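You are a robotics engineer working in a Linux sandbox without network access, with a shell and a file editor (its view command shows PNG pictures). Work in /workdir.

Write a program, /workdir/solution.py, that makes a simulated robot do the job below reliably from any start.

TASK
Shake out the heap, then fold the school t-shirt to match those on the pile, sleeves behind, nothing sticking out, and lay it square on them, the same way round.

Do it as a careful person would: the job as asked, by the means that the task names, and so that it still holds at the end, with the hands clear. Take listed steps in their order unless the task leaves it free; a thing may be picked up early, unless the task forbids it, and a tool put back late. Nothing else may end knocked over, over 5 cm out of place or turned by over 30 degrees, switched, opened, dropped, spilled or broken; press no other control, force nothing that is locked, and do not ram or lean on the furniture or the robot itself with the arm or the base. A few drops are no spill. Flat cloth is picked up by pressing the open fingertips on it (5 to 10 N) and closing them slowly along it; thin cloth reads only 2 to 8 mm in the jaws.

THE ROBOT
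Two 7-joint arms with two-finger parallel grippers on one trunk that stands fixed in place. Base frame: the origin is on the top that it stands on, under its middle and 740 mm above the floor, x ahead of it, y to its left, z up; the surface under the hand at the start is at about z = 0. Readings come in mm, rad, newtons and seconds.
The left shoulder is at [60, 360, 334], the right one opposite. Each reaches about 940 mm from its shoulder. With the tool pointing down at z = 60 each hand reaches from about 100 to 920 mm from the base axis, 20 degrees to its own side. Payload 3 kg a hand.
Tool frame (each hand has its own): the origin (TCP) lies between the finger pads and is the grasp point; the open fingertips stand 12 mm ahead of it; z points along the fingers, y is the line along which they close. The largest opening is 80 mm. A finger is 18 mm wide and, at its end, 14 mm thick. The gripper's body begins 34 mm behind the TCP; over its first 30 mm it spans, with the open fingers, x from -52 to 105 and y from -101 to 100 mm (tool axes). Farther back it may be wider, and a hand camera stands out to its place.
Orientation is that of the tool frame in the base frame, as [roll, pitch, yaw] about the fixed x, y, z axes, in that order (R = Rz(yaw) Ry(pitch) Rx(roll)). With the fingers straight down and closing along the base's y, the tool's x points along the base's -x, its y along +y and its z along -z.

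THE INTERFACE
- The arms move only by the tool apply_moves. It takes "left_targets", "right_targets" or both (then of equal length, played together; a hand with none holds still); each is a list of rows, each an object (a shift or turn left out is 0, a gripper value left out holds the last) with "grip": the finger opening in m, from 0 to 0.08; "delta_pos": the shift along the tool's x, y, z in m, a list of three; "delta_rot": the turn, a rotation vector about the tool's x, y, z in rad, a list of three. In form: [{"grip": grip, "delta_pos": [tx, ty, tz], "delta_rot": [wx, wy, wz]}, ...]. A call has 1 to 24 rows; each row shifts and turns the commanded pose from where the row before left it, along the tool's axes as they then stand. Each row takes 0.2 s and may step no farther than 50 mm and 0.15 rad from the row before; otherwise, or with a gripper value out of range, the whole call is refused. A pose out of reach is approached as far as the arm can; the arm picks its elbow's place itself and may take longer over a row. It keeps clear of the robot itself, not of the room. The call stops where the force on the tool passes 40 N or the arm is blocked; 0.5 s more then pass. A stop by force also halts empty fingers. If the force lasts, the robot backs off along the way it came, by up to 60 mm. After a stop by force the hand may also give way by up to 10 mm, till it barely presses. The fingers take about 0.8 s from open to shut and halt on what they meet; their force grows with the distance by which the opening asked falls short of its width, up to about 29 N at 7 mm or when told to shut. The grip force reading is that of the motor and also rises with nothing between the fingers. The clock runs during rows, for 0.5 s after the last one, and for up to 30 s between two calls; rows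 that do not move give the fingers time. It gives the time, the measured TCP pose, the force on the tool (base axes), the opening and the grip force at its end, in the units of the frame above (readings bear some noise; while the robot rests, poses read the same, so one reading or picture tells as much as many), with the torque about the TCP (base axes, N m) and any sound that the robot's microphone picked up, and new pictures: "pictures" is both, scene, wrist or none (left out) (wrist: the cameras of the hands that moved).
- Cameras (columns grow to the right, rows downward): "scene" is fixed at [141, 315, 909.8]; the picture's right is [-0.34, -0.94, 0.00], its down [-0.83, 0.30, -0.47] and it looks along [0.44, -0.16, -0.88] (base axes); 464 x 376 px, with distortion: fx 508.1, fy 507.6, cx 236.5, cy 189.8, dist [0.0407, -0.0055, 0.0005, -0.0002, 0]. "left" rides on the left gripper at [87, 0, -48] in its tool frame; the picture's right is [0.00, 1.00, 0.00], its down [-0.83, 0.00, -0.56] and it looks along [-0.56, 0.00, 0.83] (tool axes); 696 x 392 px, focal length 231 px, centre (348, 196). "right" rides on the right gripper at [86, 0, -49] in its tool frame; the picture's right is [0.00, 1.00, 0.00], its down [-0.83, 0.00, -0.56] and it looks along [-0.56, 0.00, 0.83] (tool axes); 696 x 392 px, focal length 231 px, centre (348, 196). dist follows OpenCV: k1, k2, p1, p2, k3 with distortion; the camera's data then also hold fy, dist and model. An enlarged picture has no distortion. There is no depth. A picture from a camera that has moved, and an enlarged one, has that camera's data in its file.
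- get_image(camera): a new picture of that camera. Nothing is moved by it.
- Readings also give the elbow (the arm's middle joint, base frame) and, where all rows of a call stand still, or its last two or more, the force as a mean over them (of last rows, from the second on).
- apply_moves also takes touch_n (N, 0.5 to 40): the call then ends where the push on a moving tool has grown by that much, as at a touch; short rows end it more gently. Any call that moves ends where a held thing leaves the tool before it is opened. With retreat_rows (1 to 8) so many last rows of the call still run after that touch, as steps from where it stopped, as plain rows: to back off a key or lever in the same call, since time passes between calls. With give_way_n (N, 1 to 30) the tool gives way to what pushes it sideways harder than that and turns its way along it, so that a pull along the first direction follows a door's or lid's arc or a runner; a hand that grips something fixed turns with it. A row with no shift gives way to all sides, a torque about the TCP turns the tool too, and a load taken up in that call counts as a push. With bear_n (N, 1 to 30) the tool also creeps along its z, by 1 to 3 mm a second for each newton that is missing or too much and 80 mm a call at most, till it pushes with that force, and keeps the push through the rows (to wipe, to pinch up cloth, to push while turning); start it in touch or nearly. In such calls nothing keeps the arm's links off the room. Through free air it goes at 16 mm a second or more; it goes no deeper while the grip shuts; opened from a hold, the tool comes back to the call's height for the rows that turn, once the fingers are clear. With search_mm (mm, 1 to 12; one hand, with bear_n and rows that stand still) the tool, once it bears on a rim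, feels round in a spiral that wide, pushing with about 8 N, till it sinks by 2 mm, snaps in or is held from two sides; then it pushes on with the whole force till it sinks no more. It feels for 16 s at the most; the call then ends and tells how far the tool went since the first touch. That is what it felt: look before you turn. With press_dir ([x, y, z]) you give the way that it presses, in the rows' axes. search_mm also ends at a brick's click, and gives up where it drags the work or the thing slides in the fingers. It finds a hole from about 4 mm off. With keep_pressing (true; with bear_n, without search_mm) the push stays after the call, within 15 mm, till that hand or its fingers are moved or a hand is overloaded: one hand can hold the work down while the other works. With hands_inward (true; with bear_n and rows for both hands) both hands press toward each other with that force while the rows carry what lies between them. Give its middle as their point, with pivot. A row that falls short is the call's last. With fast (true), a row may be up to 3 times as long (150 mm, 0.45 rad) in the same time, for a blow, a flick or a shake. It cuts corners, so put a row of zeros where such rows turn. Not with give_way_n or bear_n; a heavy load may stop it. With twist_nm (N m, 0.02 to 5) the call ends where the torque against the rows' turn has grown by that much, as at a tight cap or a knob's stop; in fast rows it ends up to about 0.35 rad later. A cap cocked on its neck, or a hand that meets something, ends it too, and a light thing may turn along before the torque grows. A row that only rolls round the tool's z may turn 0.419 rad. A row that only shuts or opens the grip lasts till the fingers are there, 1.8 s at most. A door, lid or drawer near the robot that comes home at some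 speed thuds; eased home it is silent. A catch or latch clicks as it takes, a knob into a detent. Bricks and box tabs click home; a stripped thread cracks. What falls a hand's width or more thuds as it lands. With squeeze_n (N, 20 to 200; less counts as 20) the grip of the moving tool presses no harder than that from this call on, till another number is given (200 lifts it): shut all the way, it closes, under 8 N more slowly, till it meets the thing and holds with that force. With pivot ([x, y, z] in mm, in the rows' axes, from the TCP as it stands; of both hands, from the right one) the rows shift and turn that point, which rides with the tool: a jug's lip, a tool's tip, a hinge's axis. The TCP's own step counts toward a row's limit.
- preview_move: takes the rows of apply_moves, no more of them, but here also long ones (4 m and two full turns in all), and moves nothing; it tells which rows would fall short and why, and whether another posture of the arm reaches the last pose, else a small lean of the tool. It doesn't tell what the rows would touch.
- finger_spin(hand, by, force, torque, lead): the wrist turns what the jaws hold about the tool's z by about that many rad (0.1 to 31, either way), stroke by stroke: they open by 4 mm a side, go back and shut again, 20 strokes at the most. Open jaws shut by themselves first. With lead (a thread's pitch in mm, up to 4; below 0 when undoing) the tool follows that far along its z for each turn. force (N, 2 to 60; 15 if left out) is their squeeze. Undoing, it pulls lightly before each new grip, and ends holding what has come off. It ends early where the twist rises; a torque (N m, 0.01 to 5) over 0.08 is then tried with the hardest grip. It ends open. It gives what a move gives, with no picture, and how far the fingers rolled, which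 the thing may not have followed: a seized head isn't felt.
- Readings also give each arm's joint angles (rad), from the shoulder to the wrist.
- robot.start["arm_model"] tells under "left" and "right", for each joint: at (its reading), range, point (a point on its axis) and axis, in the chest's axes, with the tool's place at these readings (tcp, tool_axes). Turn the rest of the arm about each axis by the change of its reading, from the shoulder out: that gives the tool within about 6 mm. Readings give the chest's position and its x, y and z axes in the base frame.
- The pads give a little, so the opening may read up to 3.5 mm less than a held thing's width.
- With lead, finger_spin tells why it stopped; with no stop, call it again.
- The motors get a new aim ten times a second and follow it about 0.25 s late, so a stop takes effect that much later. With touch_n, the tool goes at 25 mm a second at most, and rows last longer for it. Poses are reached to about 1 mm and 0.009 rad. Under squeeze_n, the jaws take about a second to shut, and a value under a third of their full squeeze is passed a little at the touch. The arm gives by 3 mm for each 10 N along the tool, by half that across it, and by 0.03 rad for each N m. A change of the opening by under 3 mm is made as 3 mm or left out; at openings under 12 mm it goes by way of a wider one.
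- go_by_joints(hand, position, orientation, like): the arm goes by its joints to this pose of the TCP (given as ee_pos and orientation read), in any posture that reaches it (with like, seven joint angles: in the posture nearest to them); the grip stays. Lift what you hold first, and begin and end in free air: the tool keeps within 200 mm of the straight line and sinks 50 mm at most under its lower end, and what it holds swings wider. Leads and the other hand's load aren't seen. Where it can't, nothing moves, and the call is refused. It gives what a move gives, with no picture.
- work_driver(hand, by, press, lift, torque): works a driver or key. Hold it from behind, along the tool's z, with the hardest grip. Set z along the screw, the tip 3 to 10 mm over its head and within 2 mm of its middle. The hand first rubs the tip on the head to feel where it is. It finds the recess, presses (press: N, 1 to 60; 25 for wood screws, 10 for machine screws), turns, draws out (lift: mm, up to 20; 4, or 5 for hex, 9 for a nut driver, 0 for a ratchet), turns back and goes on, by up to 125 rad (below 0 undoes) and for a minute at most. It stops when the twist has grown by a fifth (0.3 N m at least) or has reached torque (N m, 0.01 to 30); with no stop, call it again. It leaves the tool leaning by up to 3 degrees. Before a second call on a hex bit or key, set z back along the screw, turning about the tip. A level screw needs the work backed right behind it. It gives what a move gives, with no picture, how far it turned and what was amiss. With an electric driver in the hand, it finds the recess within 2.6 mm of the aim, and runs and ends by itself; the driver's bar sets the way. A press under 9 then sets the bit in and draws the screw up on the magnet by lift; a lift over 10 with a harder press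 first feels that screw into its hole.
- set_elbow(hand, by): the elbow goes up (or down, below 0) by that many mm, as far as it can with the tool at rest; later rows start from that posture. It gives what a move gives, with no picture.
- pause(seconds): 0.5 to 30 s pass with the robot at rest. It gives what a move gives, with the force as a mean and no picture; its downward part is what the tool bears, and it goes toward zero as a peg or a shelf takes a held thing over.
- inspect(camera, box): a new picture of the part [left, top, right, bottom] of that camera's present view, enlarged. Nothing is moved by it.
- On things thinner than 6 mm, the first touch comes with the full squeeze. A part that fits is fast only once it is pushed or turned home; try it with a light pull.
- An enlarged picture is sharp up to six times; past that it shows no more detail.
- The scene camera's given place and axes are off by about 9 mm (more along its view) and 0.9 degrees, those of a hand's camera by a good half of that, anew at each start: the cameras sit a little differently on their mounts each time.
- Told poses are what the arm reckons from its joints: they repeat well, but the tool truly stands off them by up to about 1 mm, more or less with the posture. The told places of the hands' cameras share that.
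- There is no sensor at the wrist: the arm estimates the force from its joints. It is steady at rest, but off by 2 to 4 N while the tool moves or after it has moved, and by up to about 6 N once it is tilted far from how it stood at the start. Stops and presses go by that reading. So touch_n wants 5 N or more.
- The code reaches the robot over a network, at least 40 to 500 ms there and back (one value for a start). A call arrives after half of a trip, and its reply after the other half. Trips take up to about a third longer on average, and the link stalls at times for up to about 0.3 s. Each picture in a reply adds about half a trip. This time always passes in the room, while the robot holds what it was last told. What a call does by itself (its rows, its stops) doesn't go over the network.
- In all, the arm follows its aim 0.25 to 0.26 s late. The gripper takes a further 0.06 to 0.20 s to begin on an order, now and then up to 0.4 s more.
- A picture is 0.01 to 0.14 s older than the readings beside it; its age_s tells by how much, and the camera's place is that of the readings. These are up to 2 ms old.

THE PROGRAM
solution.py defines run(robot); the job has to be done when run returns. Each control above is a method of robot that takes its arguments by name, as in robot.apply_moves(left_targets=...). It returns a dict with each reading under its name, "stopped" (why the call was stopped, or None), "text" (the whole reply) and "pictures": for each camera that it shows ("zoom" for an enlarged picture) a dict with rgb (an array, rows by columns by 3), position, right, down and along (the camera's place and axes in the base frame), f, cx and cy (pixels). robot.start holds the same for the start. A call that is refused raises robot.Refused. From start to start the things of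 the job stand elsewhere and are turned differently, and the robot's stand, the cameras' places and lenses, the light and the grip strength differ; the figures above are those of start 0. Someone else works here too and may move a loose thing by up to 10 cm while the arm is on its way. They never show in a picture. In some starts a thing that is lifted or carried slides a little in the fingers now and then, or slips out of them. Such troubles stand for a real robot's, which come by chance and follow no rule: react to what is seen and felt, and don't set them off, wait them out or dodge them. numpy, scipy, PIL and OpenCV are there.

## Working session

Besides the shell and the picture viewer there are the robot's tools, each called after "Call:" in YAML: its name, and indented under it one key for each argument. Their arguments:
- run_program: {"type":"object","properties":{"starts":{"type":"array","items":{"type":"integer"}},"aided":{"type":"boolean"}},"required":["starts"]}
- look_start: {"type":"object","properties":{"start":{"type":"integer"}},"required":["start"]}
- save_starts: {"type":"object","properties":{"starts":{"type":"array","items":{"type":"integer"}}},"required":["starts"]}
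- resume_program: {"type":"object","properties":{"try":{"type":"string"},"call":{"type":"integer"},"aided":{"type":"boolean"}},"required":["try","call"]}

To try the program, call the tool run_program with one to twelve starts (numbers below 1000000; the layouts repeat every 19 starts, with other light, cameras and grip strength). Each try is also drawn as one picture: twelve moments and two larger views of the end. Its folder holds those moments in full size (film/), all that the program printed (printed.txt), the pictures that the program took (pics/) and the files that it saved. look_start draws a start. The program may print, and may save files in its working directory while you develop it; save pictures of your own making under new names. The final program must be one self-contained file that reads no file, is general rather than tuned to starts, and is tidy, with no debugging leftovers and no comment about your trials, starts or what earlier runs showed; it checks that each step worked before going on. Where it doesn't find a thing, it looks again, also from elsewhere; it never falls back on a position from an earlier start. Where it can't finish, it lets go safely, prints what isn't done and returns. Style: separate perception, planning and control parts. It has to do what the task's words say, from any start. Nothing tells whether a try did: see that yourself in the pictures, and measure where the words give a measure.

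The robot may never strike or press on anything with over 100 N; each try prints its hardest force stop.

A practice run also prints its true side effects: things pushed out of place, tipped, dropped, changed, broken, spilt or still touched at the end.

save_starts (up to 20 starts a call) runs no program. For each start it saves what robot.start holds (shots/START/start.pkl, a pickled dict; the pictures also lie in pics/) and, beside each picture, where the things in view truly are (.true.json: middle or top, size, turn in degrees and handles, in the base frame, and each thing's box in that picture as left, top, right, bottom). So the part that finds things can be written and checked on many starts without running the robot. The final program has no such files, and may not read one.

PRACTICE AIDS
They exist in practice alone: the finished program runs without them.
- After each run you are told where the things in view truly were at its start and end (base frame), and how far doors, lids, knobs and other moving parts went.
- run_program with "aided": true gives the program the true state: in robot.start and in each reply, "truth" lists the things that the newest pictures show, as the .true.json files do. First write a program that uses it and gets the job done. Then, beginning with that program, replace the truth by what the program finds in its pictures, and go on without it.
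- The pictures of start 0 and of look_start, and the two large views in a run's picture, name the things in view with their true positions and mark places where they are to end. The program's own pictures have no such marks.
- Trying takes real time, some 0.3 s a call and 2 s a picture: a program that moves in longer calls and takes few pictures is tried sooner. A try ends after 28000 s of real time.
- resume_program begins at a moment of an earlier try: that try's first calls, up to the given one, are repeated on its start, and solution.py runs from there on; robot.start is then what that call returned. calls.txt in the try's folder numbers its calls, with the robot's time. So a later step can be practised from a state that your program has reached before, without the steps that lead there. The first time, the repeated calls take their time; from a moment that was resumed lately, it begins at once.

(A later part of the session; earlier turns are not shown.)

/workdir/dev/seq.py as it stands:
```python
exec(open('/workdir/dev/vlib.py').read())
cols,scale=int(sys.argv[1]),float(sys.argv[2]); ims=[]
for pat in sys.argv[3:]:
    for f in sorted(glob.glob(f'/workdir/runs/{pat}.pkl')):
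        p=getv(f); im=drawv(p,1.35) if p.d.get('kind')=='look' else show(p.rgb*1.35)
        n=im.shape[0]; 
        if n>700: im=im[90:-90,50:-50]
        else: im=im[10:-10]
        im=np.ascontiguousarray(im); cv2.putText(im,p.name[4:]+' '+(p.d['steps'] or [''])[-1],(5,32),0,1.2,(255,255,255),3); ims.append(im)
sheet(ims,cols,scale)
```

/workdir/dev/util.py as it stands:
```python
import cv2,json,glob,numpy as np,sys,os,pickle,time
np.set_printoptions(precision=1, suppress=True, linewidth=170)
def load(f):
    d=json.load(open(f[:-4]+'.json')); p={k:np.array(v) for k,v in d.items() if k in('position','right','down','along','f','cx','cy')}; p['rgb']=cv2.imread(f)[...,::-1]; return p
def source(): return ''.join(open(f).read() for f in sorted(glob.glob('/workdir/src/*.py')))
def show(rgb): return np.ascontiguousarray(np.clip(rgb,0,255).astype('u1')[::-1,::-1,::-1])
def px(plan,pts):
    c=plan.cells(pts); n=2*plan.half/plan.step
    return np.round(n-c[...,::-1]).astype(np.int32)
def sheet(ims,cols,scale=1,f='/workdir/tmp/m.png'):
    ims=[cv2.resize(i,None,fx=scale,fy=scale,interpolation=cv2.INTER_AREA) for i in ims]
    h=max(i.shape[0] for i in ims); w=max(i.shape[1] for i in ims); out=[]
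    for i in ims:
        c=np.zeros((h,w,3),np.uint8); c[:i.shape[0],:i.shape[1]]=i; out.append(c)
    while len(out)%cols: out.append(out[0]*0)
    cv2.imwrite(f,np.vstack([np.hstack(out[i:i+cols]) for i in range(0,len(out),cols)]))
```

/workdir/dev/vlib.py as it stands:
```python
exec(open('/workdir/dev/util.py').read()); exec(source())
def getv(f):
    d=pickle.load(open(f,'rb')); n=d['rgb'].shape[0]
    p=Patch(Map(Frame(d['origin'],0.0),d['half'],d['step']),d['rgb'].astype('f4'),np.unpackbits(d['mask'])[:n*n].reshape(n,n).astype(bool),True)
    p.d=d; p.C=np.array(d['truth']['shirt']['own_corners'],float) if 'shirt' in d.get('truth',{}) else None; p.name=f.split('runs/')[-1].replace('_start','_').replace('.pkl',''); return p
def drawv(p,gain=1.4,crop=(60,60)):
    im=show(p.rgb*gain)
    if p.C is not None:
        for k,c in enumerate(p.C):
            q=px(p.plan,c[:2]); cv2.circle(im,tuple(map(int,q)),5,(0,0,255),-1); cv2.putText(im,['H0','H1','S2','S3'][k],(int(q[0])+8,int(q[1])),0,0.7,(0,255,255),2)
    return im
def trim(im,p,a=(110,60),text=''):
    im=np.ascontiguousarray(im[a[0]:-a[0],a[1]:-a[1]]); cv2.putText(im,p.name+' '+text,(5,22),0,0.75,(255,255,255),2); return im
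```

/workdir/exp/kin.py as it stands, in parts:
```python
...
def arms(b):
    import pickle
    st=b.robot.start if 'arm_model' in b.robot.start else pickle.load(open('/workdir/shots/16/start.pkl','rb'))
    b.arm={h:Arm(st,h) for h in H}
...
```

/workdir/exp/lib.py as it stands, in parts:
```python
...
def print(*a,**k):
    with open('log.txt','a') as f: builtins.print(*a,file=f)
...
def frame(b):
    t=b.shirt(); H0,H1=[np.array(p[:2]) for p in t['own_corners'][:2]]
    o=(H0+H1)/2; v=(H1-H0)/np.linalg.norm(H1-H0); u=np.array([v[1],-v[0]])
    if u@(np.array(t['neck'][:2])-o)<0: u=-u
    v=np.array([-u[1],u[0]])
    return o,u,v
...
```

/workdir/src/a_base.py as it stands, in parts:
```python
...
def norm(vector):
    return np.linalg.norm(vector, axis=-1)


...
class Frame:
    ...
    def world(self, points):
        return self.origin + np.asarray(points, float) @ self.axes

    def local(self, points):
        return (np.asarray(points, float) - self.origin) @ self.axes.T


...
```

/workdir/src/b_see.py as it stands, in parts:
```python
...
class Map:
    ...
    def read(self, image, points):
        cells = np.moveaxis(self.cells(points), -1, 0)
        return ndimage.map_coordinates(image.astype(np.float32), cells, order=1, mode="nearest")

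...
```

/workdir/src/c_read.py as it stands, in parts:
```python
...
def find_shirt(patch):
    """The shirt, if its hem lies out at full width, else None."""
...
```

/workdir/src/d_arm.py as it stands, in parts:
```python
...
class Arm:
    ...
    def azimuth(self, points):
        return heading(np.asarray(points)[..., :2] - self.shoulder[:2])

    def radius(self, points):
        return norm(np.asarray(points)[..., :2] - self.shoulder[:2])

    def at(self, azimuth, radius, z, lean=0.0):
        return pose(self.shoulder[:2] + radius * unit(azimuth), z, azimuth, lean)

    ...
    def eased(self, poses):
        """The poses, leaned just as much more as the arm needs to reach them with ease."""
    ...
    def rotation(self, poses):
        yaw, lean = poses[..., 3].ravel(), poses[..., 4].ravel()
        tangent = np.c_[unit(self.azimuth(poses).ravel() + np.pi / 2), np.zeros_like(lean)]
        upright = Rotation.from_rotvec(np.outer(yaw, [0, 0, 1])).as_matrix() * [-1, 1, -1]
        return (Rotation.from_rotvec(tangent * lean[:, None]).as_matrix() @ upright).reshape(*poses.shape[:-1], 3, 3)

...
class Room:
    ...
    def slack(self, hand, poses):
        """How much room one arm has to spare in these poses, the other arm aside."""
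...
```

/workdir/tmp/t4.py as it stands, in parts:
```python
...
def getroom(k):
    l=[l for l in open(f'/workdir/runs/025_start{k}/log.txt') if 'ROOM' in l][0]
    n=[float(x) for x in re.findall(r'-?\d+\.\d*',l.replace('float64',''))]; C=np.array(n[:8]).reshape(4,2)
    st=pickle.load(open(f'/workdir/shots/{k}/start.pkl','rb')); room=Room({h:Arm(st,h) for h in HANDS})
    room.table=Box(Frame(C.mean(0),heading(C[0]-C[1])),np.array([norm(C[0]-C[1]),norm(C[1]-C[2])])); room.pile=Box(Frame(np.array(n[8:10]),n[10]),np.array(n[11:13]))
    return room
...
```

View /workdir/tmp/m.png

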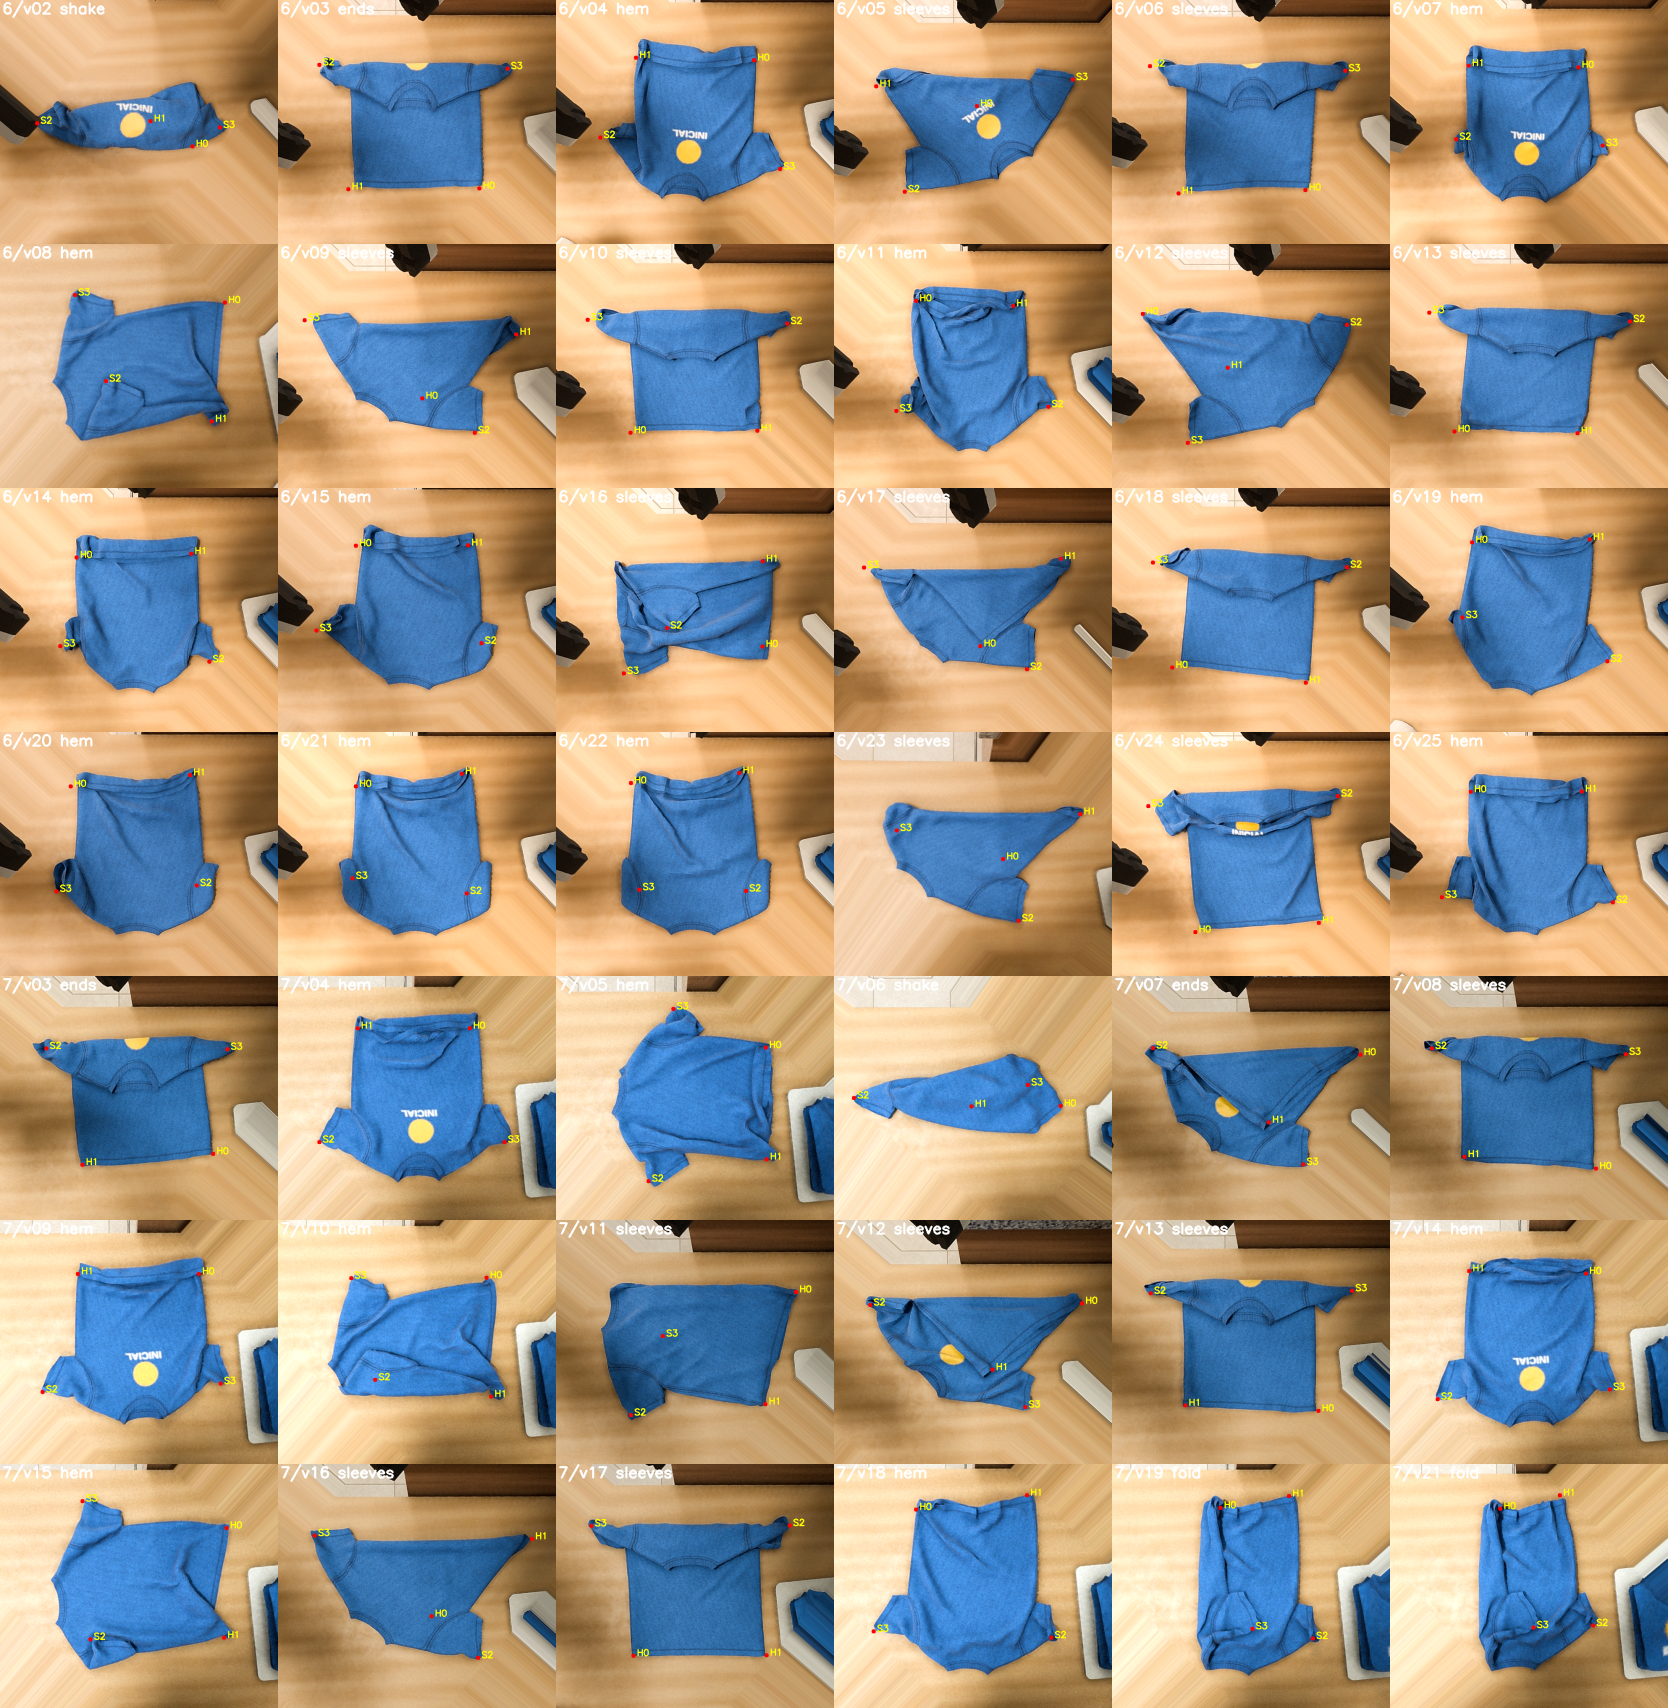

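```bash
cd /workdir && python3 dev/seq.py 6 0.42 '037_start[2348]/v0[23]' '037_start9/v0[23]' '037_start1[03]/v0[23]' '037_start8/v1[1-5]' '037_start8/v3[0-4]'  '037_start9/v2[1-5]' '037_start12/v0[1-4]' '037_start13/v19' '037_start13/v2[0-2]'
```

```text
(no output)
```

View /workdir/tmp/m.png

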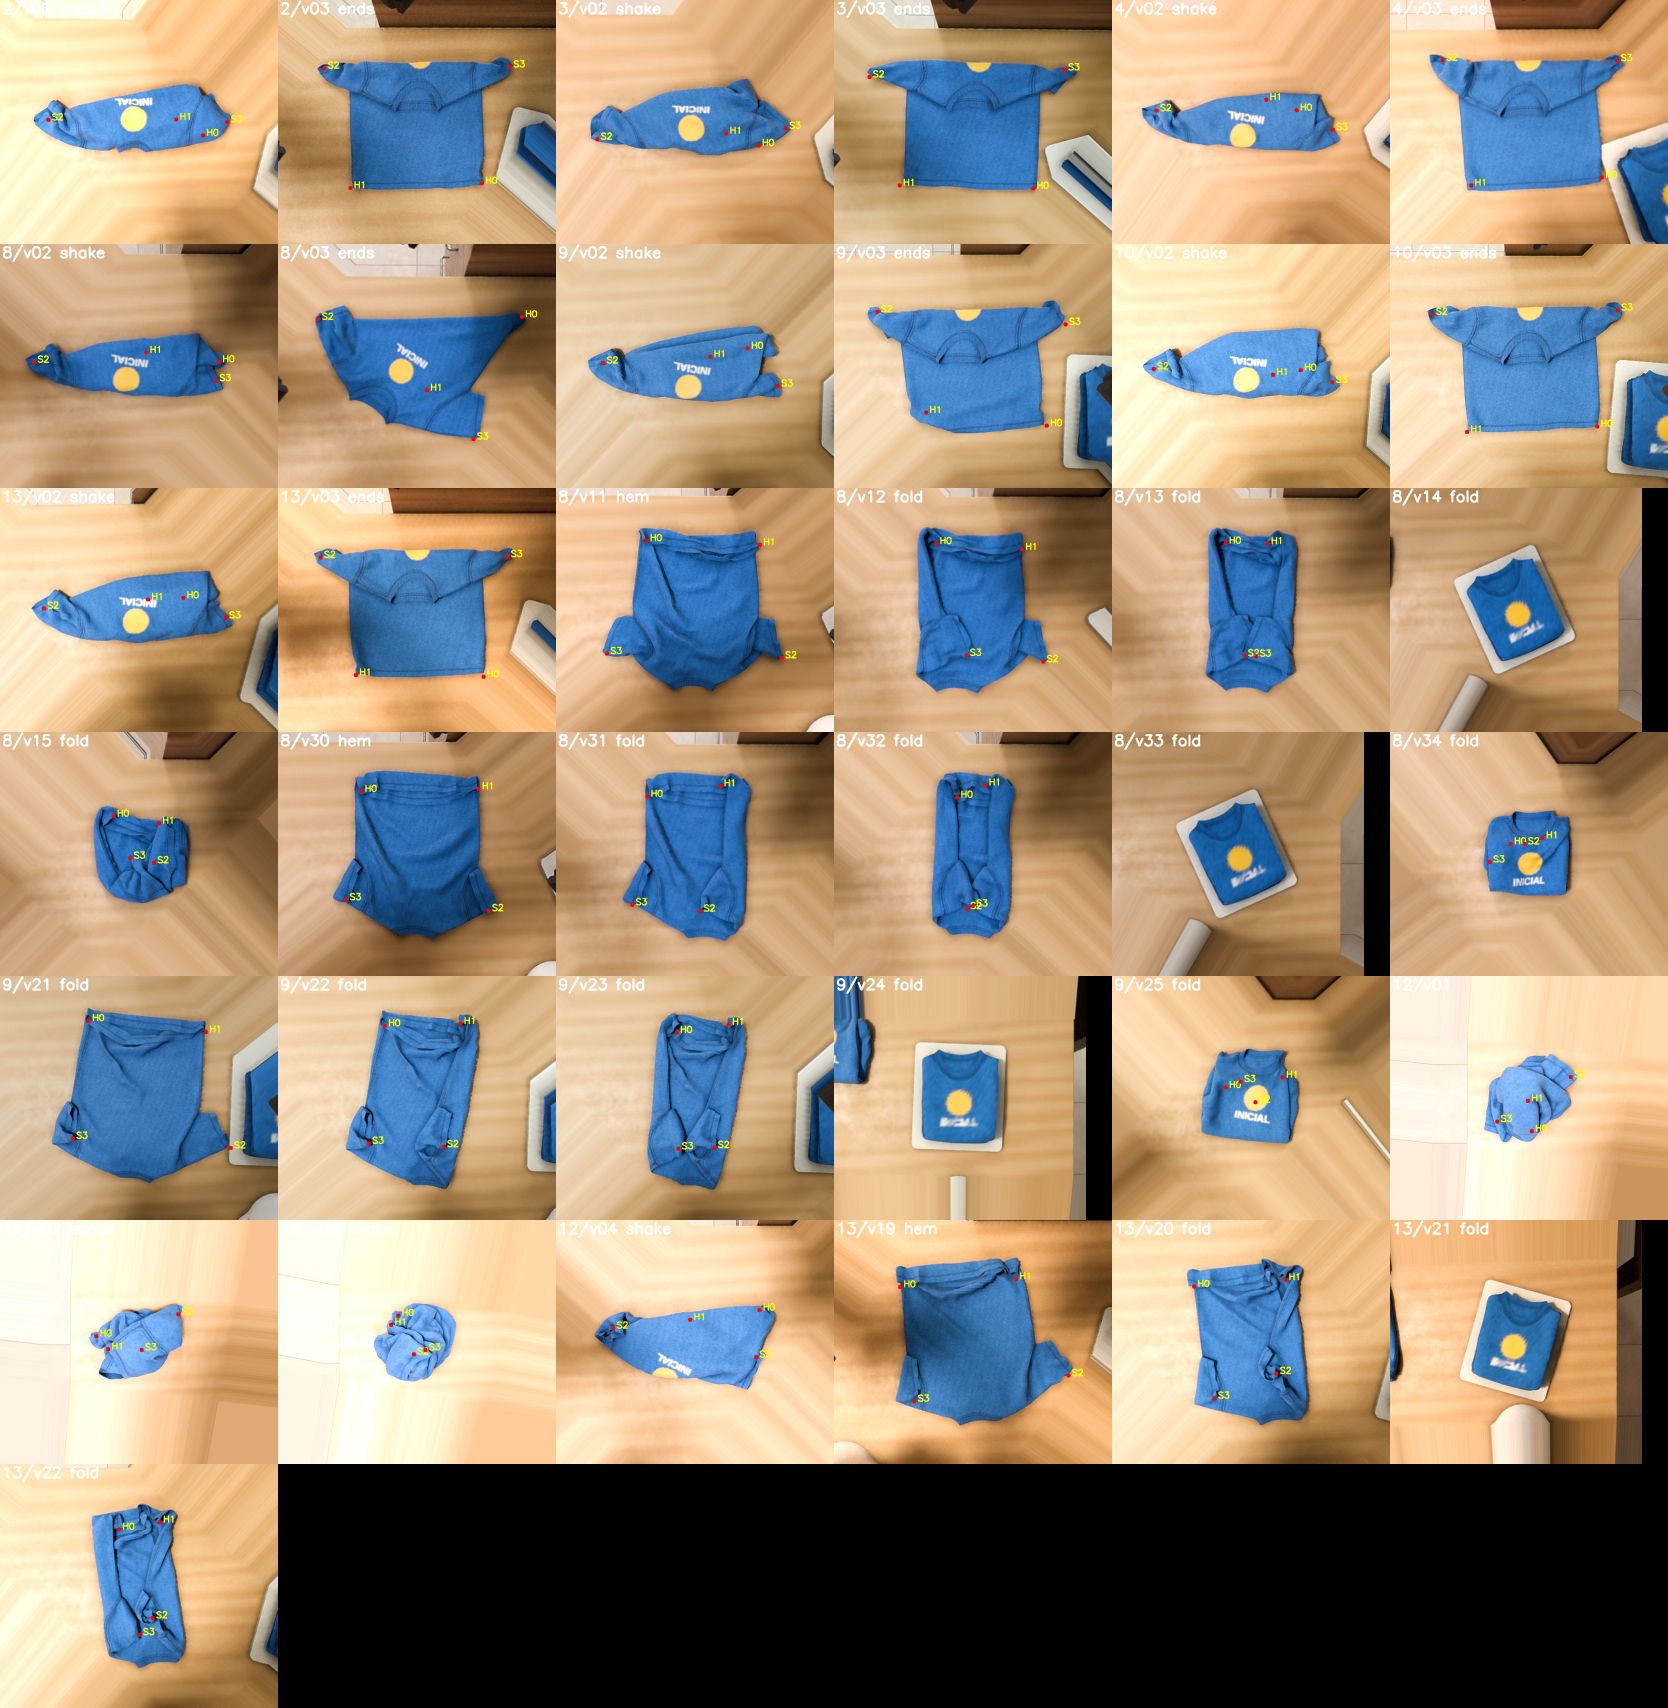

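```bash
cd /workdir && grep -v "^   " runs/037_start5/log.txt | sed -n 1,125p | sed -E 's/ F\[[^]]*\]//g; s/t=([0-9]+)\/[0-9]+/t\1/; s/apply//' | cut -c1-140
```

```text
#1   t3 l:[397 237 540] w80.1 q3,5=0.4,0.1 r:[ 398 -236  540] w80.1 q3,5=-0.0,-0.0 
#4   t7 l:[386 516 539] w80.1 q3,5=0.0,0.0 r:[ 385 -517  539] w80.1 q3,5=-0.4,-0.1 
#7   t10 l:[375 513 400] w80.1 q3,5=0.1,0.0 r:[ 381 -383  440] w80.1 q3,5=-0.2,-0.1 
LOOK v00 look_at_pile(45.0,) call 9 t=10 after [] area 35600
#10   t20 l:[515 396 440] w80.1 q3,5=0.3,0.0 r:[ 375 -513  400] w80.1 q3,5=-0.4,-0.2 
LOOK v01 look(6,) call 12 t=20 after [] area 29300
#13   t28 l:[568 322 175] w40.0 q3,5=0.2,-0.0 r:[ 375 -513  400] w80.1 q3,5=-0.4,-0.2 
#14   t30 l:[567 323 131] w40.0 q3,5=0.3,-0.1 r:[ 375 -513  400] w80.1 q3,5=-0.4,-0.2 
#15   t31 l:[568 322  22] w40.0 q3,5=0.2,-0.2 
#16  ['bear_n'] t34 l:[555 336  15] w2.4 q3,5=0.1,-0.3 
#17   t38 l:[ 399 -138  568] w2.4 q3,5=0.7,-0.2 
#18  ['fast'] t42 l:[ 398 -137  568] w2.4 q3,5=0.7,-0.2 
#19   t43 l:[ 399 -279  550] w2.4 q3,5=0.7,-0.4 
#20   t48 l:[400 269  25] w2.4 q3,5=0.1,-0.5 
#21   t50 l:[400 269  25] w36.5 q3,5=0.1,-0.5 
#22   t51 l:[399 268 130] w36.5 q3,5=0.5,0.2 
#23   t57 l:[402 437 389] w79.6 q3,5=0.5,0.4 r:[ 496 -176  427] w80.1 q3,5=-0.0,-0.0 
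#24   t60 l:[376 513 399] w79.6 q3,5=0.6,0.5 r:[428  25 440] w80.1 q3,5=0.2,-0.0 
LOOK v02 look(6,) call 26 t=60 after ['shake'] area 54469
#27   t65 l:[389 268 130] w39.6 q3,5=1.5,1.2 r:[ 366 -194  130] w40.0 q3,5=0.1,0.0 
#28   t66 l:[392 268  21] w39.6 q3,5=2.0,1.6 r:[ 365 -194   21] w40.0 q3,5=0.0,-0.1 
#29  ['bear_n'] t69 l:[392 248  15] w2.6 q3,5=2.1,1.6 r:[ 371 -175   17] w3.3 q3,5=0.0,-0.1 
#30   t72 l:[307 214 442] w2.6 q3,5=0.6,0.6 r:[ 307 -212  443] w3.3 q3,5=0.0,0.0 
#31  ['touch_n'] t75 l:[308 259 443] w2.6 q3,5=0.5,0.5 r:[ 307 -257  443] w3.3 q3,5=-0.0,-0.0 stopped in row 3 (right hand): the force on th
#32   t77 l:[152 245 421] w2.6 q3,5=0.6,0.3 r:[ 152 -244  420] w3.3 q3,5=0.2,0.1 
#33   t81 l:[577 243  24] w2.6 q3,5=2.0,1.4 r:[ 575 -242   22] w3.3 q3,5=-0.0,0.1 
#34   t82 l:[577 243  23] w35.6 q3,5=2.0,1.4 r:[ 575 -241   22] w36.3 q3,5=-0.0,0.1 
#35   t84 l:[576 243 130] w35.6 q3,5=1.8,1.2 r:[ 575 -242  130] w36.3 q3,5=-0.1,0.0 
#36   t88 l:[415 -29 441] w79.9 q3,5=1.6,0.5 r:[ 376 -512  400] w80.1 q3,5=-0.3,-0.2 
#37 go_by ['hand'] t92 l:[415 -29 440] w79.9 q3,5=0.1,-0.0 
LOOK v03 look(6,) call 39 t=92 after ['ends'] area 103816
#40   t98 l:[308 140 130] w39.8 q3,5=0.0,0.0 r:[ 305 -160  130] w40.0 q3,5=0.2,0.1 
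#41   t100 l:[308 142  21] w39.8 q3,5=-0.0,-0.1 r:[ 305 -161   21] w40.0 q3,5=-0.0,-0.3 
#42  ['bear_n'] t102 l:[308 122  16] w2.6 q3,5=0.0,-0.1 r:[ 305 -142   15] w2.6 q3,5=-0.0,-0.3 
#43   t105 l:[310 188 482] w2.6 q3,5=-0.0,-0.0 r:[310 -72 483] w2.6 q3,5=0.3,0.1 
#44   t107 l:[143 190 462] w2.6 q3,5=0.2,0.1 r:[142 -71 461] w2.6 q3,5=0.4,0.3 
#45   t111 l:[606 192  22] w2.6 q3,5=-0.1,0.2 r:[606 -72  22] w2.6 q3,5=0.2,-0.2 
#46   t113 l:[606 192  22] w35.6 q3,5=-0.1,0.2 r:[606 -72  22] w35.6 q3,5=0.2,-0.2 
#47   t114 l:[606 192 130] w35.6 q3,5=-0.2,0.1 r:[605 -71 130] w35.6 q3,5=0.2,-0.2 
#48   t119 l:[448  35 439] w79.9 q3,5=0.0,-0.0 r:[ 378 -513  401] w79.6 q3,5=-0.2,-0.1 
LOOK v04 look(6,) call 50 t=119 after ['hem'] area 113984
#51   t125 l:[612 205 131] w39.8 q3,5=-0.2,0.1 r:[619 -80 131] w39.6 q3,5=0.2,-0.1 
#52   t126 l:[614 206  21] w39.8 q3,5=-0.1,0.2 r:[619 -81  21] w39.6 q3,5=0.1,-0.2 
#53  ['bear_n'] t129 l:[615 186  16] w4.0 q3,5=-0.1,0.2 r:[613 -62  17] w3.3 q3,5=0.1,-0.2 
#54   t133 l:[ 564 -106  481] w3.7 q3,5=0.1,-0.1 r:[ 322 -105  483] w3.3 q3,5=0.2,0.1 
#55   t136 l:[ 569 -273  460] w3.7 q3,5=0.5,-0.3 r:[ 322 -274  460] w3.3 q3,5=-0.1,-0.0 
#56   t141 l:[568 193  26] w3.7 q3,5=0.2,-0.3 r:[322 193  25] w3.3 q3,5=0.3,-0.4 
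#57   t147 l:[568 193  26] w35.6 q3,5=0.2,-0.3 r:[321 193  25] w36.3 q3,5=0.3,-0.4 
#58   t149 l:[568 194 130] w35.6 q3,5=0.3,-0.2 r:[322 193 129] w36.3 q3,5=0.4,-0.3 
#59   t155 l:[376 513 400] w79.9 q3,5=0.1,0.1 r:[321 193 259] w80.1 q3,5=0.5,-0.2 
#60   t161 l:[469 402 411] w79.9 q3,5=0.3,0.1 r:[ 373 -512  400] w80.1 q3,5=-0.2,-0.1 
#61   t164 l:[476 -25 440] w79.9 q3,5=0.8,-0.2 r:[ 373 -512  400] w80.1 q3,5=-0.2,-0.1 
#62 go_by ['hand'] t166 l:[476 -25 441] w79.9 q3,5=0.0,-0.0 
LOOK v05 look(6,) call 64 t=166 after ['hem'] area 120196
#65   t174 l:[293 192 173] w39.8 q3,5=0.2,0.2 r:[580 214 174] w40.0 q3,5=0.3,-0.2 
#66   t176 l:[294 192 129] w39.8 q3,5=0.3,0.2 r:[581 214 132] w40.0 q3,5=0.3,-0.3 
#67   t177 l:[295 191  21] w39.8 q3,5=-0.0,-0.1 r:[580 212  19] w40.0 q3,5=0.2,-0.3 
#68  ['bear_n'] t180 l:[315 187  17] w3.3 q3,5=-0.0,-0.1 r:[561 212  17] w3.3 q3,5=0.2,-0.3 
#69   t184 l:[312 183 483] w3.3 q3,5=-0.2,-0.2 r:[313 -65 485] w3.1 q3,5=0.3,0.1 
#70   t186 l:[143 185 460] w3.3 q3,5=0.1,0.0 r:[143 -64 460] w3.1 q3,5=0.4,0.3 
#71   t190 l:[606 184  23] w3.3 q3,5=-0.4,0.5 r:[607 -63  24] w3.1 q3,5=0.2,-0.2 
#72   t191 l:[606 185  23] w36.3 q3,5=-0.4,0.5 r:[606 -64  23] w36.1 q3,5=0.2,-0.2 
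#73   t193 l:[606 185 129] w36.3 q3,5=-0.5,0.3 r:[606 -64 130] w36.1 q3,5=0.2,-0.2 
#74   t198 l:[447  36 440] w80.1 q3,5=-0.3,0.0 r:[ 376 -514  399] w80.1 q3,5=-0.1,-0.1 
LOOK v06 look(6,) call 76 t=198 after ['hem'] area 117126
#77   t203 l:[608 -76 131] w35.9 q3,5=-0.4,0.3 r:[ 314 -120  131] w36.3 q3,5=0.5,0.2 
#78   t205 l:[607 -76  21] w35.9 q3,5=-0.3,0.4 r:[ 314 -121   20] w36.3 q3,5=0.1,-0.7 
#79  ['bear_n'] t207 l:[607 -60  15] w2.6 q3,5=-0.3,0.4 r:[ 314 -103   16] w3.1 q3,5=0.1,-0.7 
#80   t209 l:[605   6  20] w2.6 q3,5=-0.3,0.4 r:[312  26  23] w3.1 q3,5=0.3,-0.5 
#81   t212 l:[605   6  20] w35.6 q3,5=-0.3,0.4 r:[311  27  24] w36.1 q3,5=0.3,-0.5 
#82   t213 l:[604   6 130] w35.6 q3,5=-0.4,0.3 r:[311  27 130] w36.1 q3,5=0.6,-0.2 
#83   t219 l:[461  30 440] w80.1 q3,5=0.1,-0.0 r:[ 373 -510  403] w80.1 q3,5=-0.2,-0.1 
LOOK v07 look() call 85 t=219 after ['fold'] area 96125
#86   t227 l:[375 512 399] w36.3 q3,5=-0.4,-0.2 r:[ 511 -230  388] w36.1 q3,5=-0.0,-0.0 
#87   t233 l:[491 426 388] w36.3 q3,5=-0.3,-0.1 r:[303 222 129] w36.1 q3,5=0.3,-0.3 
#88   t237 l:[603 200 130] w36.3 q3,5=-0.1,0.1 r:[303 223 129] w36.1 q3,5=0.3,-0.3 
#89   t238 l:[603 200  21] w36.3 q3,5=-0.1,0.1 r:[302 222  21] w36.1 q3,5=0.3,-0.4 
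#90  ['bear_n'] t241 l:[604 183  17] w4.0 q3,5=-0.1,0.1 r:[303 204  16] w3.5 q3,5=0.3,-0.4 
#91   t244 l:[602  90  22] w4.0 q3,5=-0.1,0.1 r:[304  79  22] w3.5 q3,5=0.3,-0.4 
#92   t246 l:[602  90  22] w35.9 q3,5=-0.1,0.1 r:[304  80  23] w35.4 q3,5=0.3,-0.4 
#93   t247 l:[602  90 129] w35.9 q3,5=-0.1,0.1 r:[303  79 130] w35.4 q3,5=0.4,-0.2 
#94   t253 l:[490  64 393] w79.6 q3,5=0.0,-0.0 r:[ 428 -427  361] w79.9 q3,5=0.0,0.0 
#95   t255 l:[466  61 441] w79.6 q3,5=0.0,0.0 r:[ 372 -512  402] w79.9 q3,5=-0.0,-0.0 
LOOK v08 look(12,) call 97 t=255 after ['fold'] area 70618
#98   t261 l:[255 135 130] w43.6 q3,5=0.1,0.0 r:[249 -24 128] w43.8 q3,5=0.6,0.1 
#99   t262 l:[254 133  24] w43.6 q3,5=-0.0,-0.0 r:[252 -23  24] w43.8 q3,5=0.2,-0.6 
#100  ['bear_n'] t265 l:[276 133  18] w3.3 q3,5=0.0,-0.1 r:[274 -24  18] w3.3 q3,5=0.2,-0.6 
#101   t269 l:[573 130  31] w1.8 q3,5=-0.2,0.2 r:[570 -28  33] w3.3 q3,5=0.3,-0.3 
#102   t272 l:[573 130  31] w35.6 q3,5=-0.2,0.2 r:[571 -28  33] w36.3 q3,5=0.3,-0.3 
#103   t273 l:[573 130 130] w35.6 q3,5=-0.2,0.1 r:[570 -28 130] w36.3 q3,5=0.3,-0.2 
#104   t279 l:[374 512 399] w80.1 q3,5=-0.4,-0.3 r:[ 380 -386  440] w80.1 q3,5=0.1,0.0 
LOOK v09 look_at_pile(45.0,) call 106 t=279 after ['fold'] area 35591
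#107   t284 l:[549  30 438] w80.1 q3,5=0.0,-0.0 r:[ 374 -512  400] w80.1 q3,5=-0.1,-0.0 
LOOK v10 look(18,) call 109 t=284 after ['fold'] area 36624
#110   t289 l:[582 107 130] w40.0 q3,5=-0.1,0.0 r:[ 376 -512  400] w80.1 q3,5=-0.1,-0.0 
#111   t290 l:[582 106  22] w40.0 q3,5=-0.0,0.1 
#112  ['bear_n'] t293 l:[571  91  21] w4.4 q3,5=-0.0,0.1 
#113   t297 l:[ 398 -140  568] w4.2 q3,5=0.2,-0.0 
#114  ['fast'] t300 l:[ 399 -140  567] w4.2 q3,5=0.2,-0.1 
#115   t302 l:[ 399 -280  549] w4.2 q3,5=0.2,-0.1 
#116   t306 l:[400 271  27] w4.2 q3,5=0.0,0.2 
#117   t308 l:[400 271  28] w36.1 q3,5=-0.0,0.2 
#118   t310 l:[400 272 130] w36.1 q3,5=-0.2,-0.0 
#119   t314 l:[375 512 400] w80.1 q3,5=-0.4,-0.3 r:[429  25 440] w80.1 q3,5=0.6,-0.1 
#121   t319 l:[420  90 468] w80.1 q3,5=0.0,-0.0 r:[ 374 -512  400] w80.1 q3,5=-0.1,-0.0 
LOOK v11 look(6,) call 123 t=319 after ['shake'] area 49608
#124   t324 l:[465 -50 131] w40.0 q3,5=0.0,0.0 r:[ 374 -513  400] w80.1 q3,5=-0.1,-0.0 
#125   t326 l:[465 -47  21] w40.0 q3,5=-0.0,-0.0 
#126  ['bear_n'] t328 l:[454 -32  14] w3.1 q3,5=-0.0,-0.0 
#127   t332 l:[ 400 -136  567] w3.1 q3,5=0.1,-0.0 
#128  ['fast'] t335 l:[ 400 -136  567] w3.1 q3,5=0.2,-0.0 
#129   t337 l:[ 399 -279  550] w3.1 q3,5=0.2,-0.1 
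#130   t342 l:[400 272  28] w3.1 q3,5=-0.0,0.2 
#131   t343 l:[400 272  28] w36.1 q3,5=-0.0,0.2 
#132   t345 l:[400 272 130] w36.1 q3,5=-0.2,-0.1 
#133   t350 l:[374 512 400] w80.1 q3,5=-0.4,-0.3 r:[428  24 442] w80.1 q3,5=0.6,-0.1 
LOOK v12 look(6,) call 135 t=350 after ['shake'] area 49832
#136   t358 l:[391 288 370] w40.0 q3,5=-0.7,-0.5 r:[ 404 -180  374] w40.0 q3,5=0.3,0.2 
#137   t360 l:[387 274 128] w40.0 q3,5=-1.3,-0.8 r:[ 401 -192  130] w40.0 q3,5=0.5,0.1 
#138   t362 l:[388 272  20] w40.0 q3,5=-2.4,-1.4 r:[ 400 -192   21] w40.0 q3,5=0.2,-0.5 
#139  ['bear_n'] t365 l:[394 253  16] w3.5 q3,5=-2.4,-1.4 r:[ 403 -173   17] w3.3 q3,5=0.2,-0.5 
#140   t369 l:[309 211 443] w3.5 q3,5=-0.5,-0.4 r:[ 308 -213  443] w3.3 q3,5=0.3,0.2 
#141  ['touch_n'] t372 l:[309 264 442] w4.0 q3,5=-0.5,-0.4 r:[ 308 -266  443] w3.3 q3,5=0.2,0.2 stopped in row 4 (left hand): the force on t
#142   t374 l:[152 252 420] w3.7 q3,5=-0.2,-0.1 r:[ 153 -250  421] w3.3 q3,5=0.4,0.1 
#143   t378 l:[574 250  22] w3.5 q3,5=-2.3,-1.0 r:[ 574 -251   22] w3.1 q3,5=0.2,-0.3 
```

```bash
cd /workdir && cat > tmp/t9.py <<'E'
exec(open('/workdir/dev/vlib.py').read())
ims=[]
for f in ('037_start3/v03','037_start13/v03','037_start6/v10','037_start2/v03'):
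    p=getv(f'/workdir/runs/{f}.pkl'); t=p.d['truth']['shirt']; im=drawv(p,1.5); s=find_shirt(p)
    q=px(p.plan,np.array(t['neck'][:2])); cv2.circle(im,tuple(map(int,q)),4,(0,255,0),-1)
    for y in range(-240,241,40):
        for x in range(0,-361,-40): cv2.circle(im,tuple(map(int,px(p.plan,s.hem.world([x,y])))),1,(255,255,255),-1)
    print(f,s.hem,s.width,s.length,'neck',s.hem.local(t['neck'][:2]),t['neck'][2],[s.hem.local(c[:2]) for c in p.C],t['top_z'])
    ims.append(im[180:600,80:-80])
sheet(ims,2,1.4)
E
python3 tmp/t9.py; grep -n "def variant" -A4 exp/lib.py
```

```text
037_start3/v03 Frame(origin=array([282.3,   6.6]), angle=np.float64(3.099602262531528)) 317.17025936628073 300.91542014584576 neck [-192.2  -16.5] 6.0 [array([ -5. , 150.5]), array([   1.3, -167.5]), array([-253.4, -250.3]), array([-289.9,  213.6])] 24.0
037_start13/v03 Frame(origin=array([282.2, -17.5]), angle=np.float64(-3.105087676287602)) 318.0196808695355 309.6621060626037 neck [-171.5  -16.2] 6.0 [array([  7.8, 152.3]), array([  -7.3, -151.3]), array([-290.2, -225. ]), array([-275.9,  219.7])] 28.0
037_start6/v10 Frame(origin=array([304.2, -14.5]), angle=np.float64(-3.121786742383213)) 299.0753318233131 292.331285553575 neck [-176.2  -21. ] 6.0 [array([   3.1, -158.6]), array([  4.1, 143.5]), array([-249.5,  219.5]), array([-267.9, -255.2])] 25.0
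037_start2/v03 Frame(origin=array([271.3,  -3. ]), angle=np.float64(-3.1117912682190703)) 314.3490545238235 305.89258967854886 neck [-193.    -6.2] 6.0 [array([ -7.2, 151.3]), array([  -5.5, -161.9]), array([-292.2, -215.4]), array([-282.1,  226.5])] 29.0
151:def variant():
152-    k=0
153-    while True:
154-        try: os.mkdir(f'/workdir/tmp/var{k}'); print('VARIANT',k); return k
155-        except FileExistsError: k+=1
```

View /workdir/tmp/m.png

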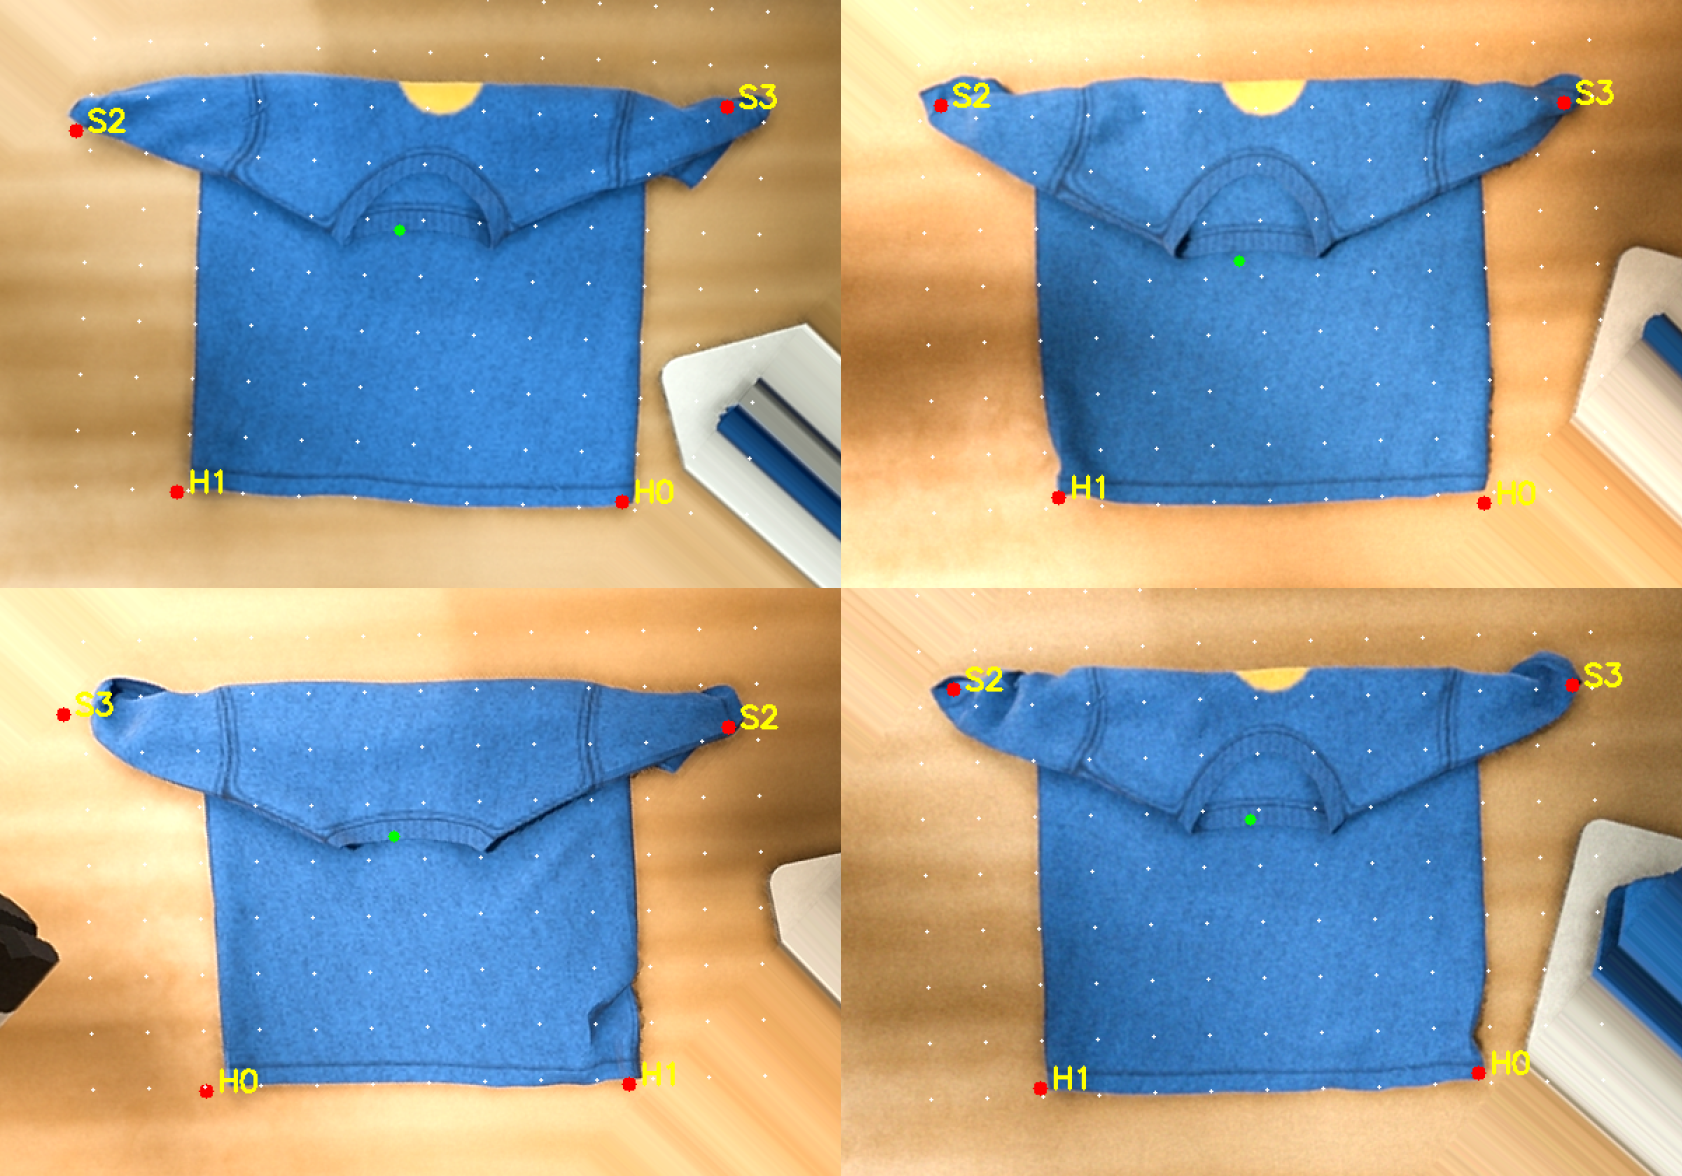

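```bash
cd /workdir && python3 - <<'E'
import json,glob
for f in sorted(glob.glob('runs/037_start5/pics/*.json'))[7:10]: print(f,json.load(open(f)))
E
cat > tmp/t10.py <<'E'
exec(open('/workdir/tmp/t4.py').read().split("if __name__")[0])
room=getroom(int(sys.argv[1])); arm=room.arms['right']; P=room.pile.frame.origin; print(arm.low,arm.high,arm.radius(P))
cam=np.array([86,0,-49.]); along=np.array([-.56,0,.83]); down=np.array([-.83,0,-.56])
az,r=arm.azimuth(P),arm.radius(P)
K=[]
for da,dr,z,dy,lean in ((0,60,440,0,.45),(0,90,240,0,.5),(-0.45,110,380,1.5,0),(0.45,110,380,-1.5,0),(0,170,420,2.5,-.2),(0.5,130,300,0,.45),(-0.5,130,300,0,.45)):
    k=arm.at(az+da,r+dr,z,lean); k[3]+=dy; k=arm.eased(k); K.append(k); R=arm.rotation(k); d=R.T@(np.r_[P,50]-k[:3])-cam
    print(k,round(room.slack('right',k)),'px',231*d[1]/(d@along),231*(d@down)/(d@along))
def hit(k,x,ray,z):
    R=arm.rotation(k); o=k[:3]+R@(cam+x[3:6]); d=R@Rotation.from_rotvec(x[:3]).apply(ray); return (o+d*(z-o[2])/d[2])[:2]
def ray(k,x,p):
    R=arm.rotation(k); return Rotation.from_rotvec(x[:3]).inv().apply(R.T@(p-k[:3])-cam-x[3:6])
rng=np.random.default_rng(0)
for use in ([0,1,2,3,4,5,6],[0,1,2,3,4],[0,2,3,4],[0,2,3],[0,1,4],[0,1,5,6]):
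  E=[]
  for n in range(40):
    x=np.r_[rng.normal(0,.009,3),rng.normal(0,5,3)]; T=np.r_[P,50+rng.normal(0,1.5)]
    rays=[ray(K[i],x,T+np.r_[rng.normal(0,1,2),0]) for i in use]
    f=lambda v: np.r_[np.ravel([hit(K[i],v,q,v[8])-v[6:8] for i,q in zip(use,rays)])/1.2,v[:3]/.01,v[3:6]/5,(v[8]-50)/2]
    v=optimize.least_squares(f,np.r_[np.zeros(6),P,50],x_scale=[.01]*3+[5]*6).x
    k=arm.at(arm.azimuth([400,0]),arm.radius([400,0])+40,440,.45)
    E.append([[norm(hit(k,w,ray(k,x,np.r_[p,5]),5)-p) for p in np.array([[400,0],[600,160],[600,-160],[200,160],[200,-160.]])] for w in (np.zeros(6),v)])
  print(use,np.mean(E,0).round(1).tolist())
E
python3 tmp/t10.py 2
```

```text
runs/037_start5/pics/009_right.json {'position': [326.4, -378.1, 520.6], 'right': [0.074, 0.9973, -0.0024], 'down': [0.9863, -0.0729, 0.1478], 'along': [0.1473, -0.0133, -0.989], 'f': 230.8, 'cx': 348.0, 'cy': 196.0, 'age_s': 0.128}
runs/037_start5/pics/010_zoom.json {'position': [326.5, -378.3, 520.8], 'right': [0.0743, 0.9973, -0.0022], 'down': [0.9863, -0.0732, 0.1478], 'along': [0.1472, -0.0132, -0.989], 'f': 491.7, 'cx': 353.3, 'cy': 268.4, 'age_s': 0.119}
runs/037_start5/pics/013_left.json {'position': [458.9, 391.4, 521.4], 'right': [-0.079, 0.9968, 0.0002], 'down': [0.9852, 0.078, 0.1529], 'along': [0.1524, 0.0123, -0.9883], 'f': 230.8, 'cx': 348.0, 'cy': 196.0, 'age_s': 0.11}
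[-2.9 -1.7 -2.9  0.1 -2.9 -0.6 -3.6] [2.9 1.7 2.9 3.  2.9 3.1 2.1] 250.6991224555842
[ 364.9 -300.8  440.     0.2    0.5] 94 px -9.73815623690833e-15 -35.32823540463327
[ 394.3 -295.   240.     0.2    0.5] 93 px -2.206305965719496e-14 -54.405266512783015
[ 408.6 -452.1  380.     1.2    0. ] 64 px 78.60214722858674 -32.307474619848655
[ 348.8 -144.1  380.    -0.9    0. ] 75 px -78.60214722858673 -32.307474619848634
[ 472.9 -279.8  420.     2.7   -0.2] 85 px 70.70396393808016 9.569799660520454
[ 353.1 -117.1  300.     0.7    0.5] 111 px -88.54737745909318 -111.32058646849474
[ 422.7 -475.5  300.    -0.3    0.5] -7 px 88.54737745909316 -111.32058646849472
[0, 1, 2, 3, 4, 5, 6] [[8.5, 10.1, 9.4, 9.2, 9.1], [0.9, 2.1, 1.7, 1.4, 1.6]]
[0, 1, 2, 3, 4] [[8.4, 9.8, 9.4, 9.2, 9.1], [1.0, 2.3, 2.4, 2.2, 2.5]]
[0, 2, 3, 4] [[9.6, 10.2, 10.6, 10.8, 11.0], [1.1, 2.5, 2.8, 2.2, 2.5]]
[0, 2, 3] [[7.8, 9.1, 9.2, 8.7, 8.5], [1.6, 2.4, 3.2, 3.2, 3.9]]
[0, 1, 4] [[8.1, 9.1, 8.7, 9.1, 9.3], [1.4, 2.7, 3.4, 2.8, 3.7]]
[0, 1, 5, 6] [[7.5, 8.4, 8.7, 8.4, 8.8], [3.2, 5.0, 3.9, 4.0, 2.7]]
```

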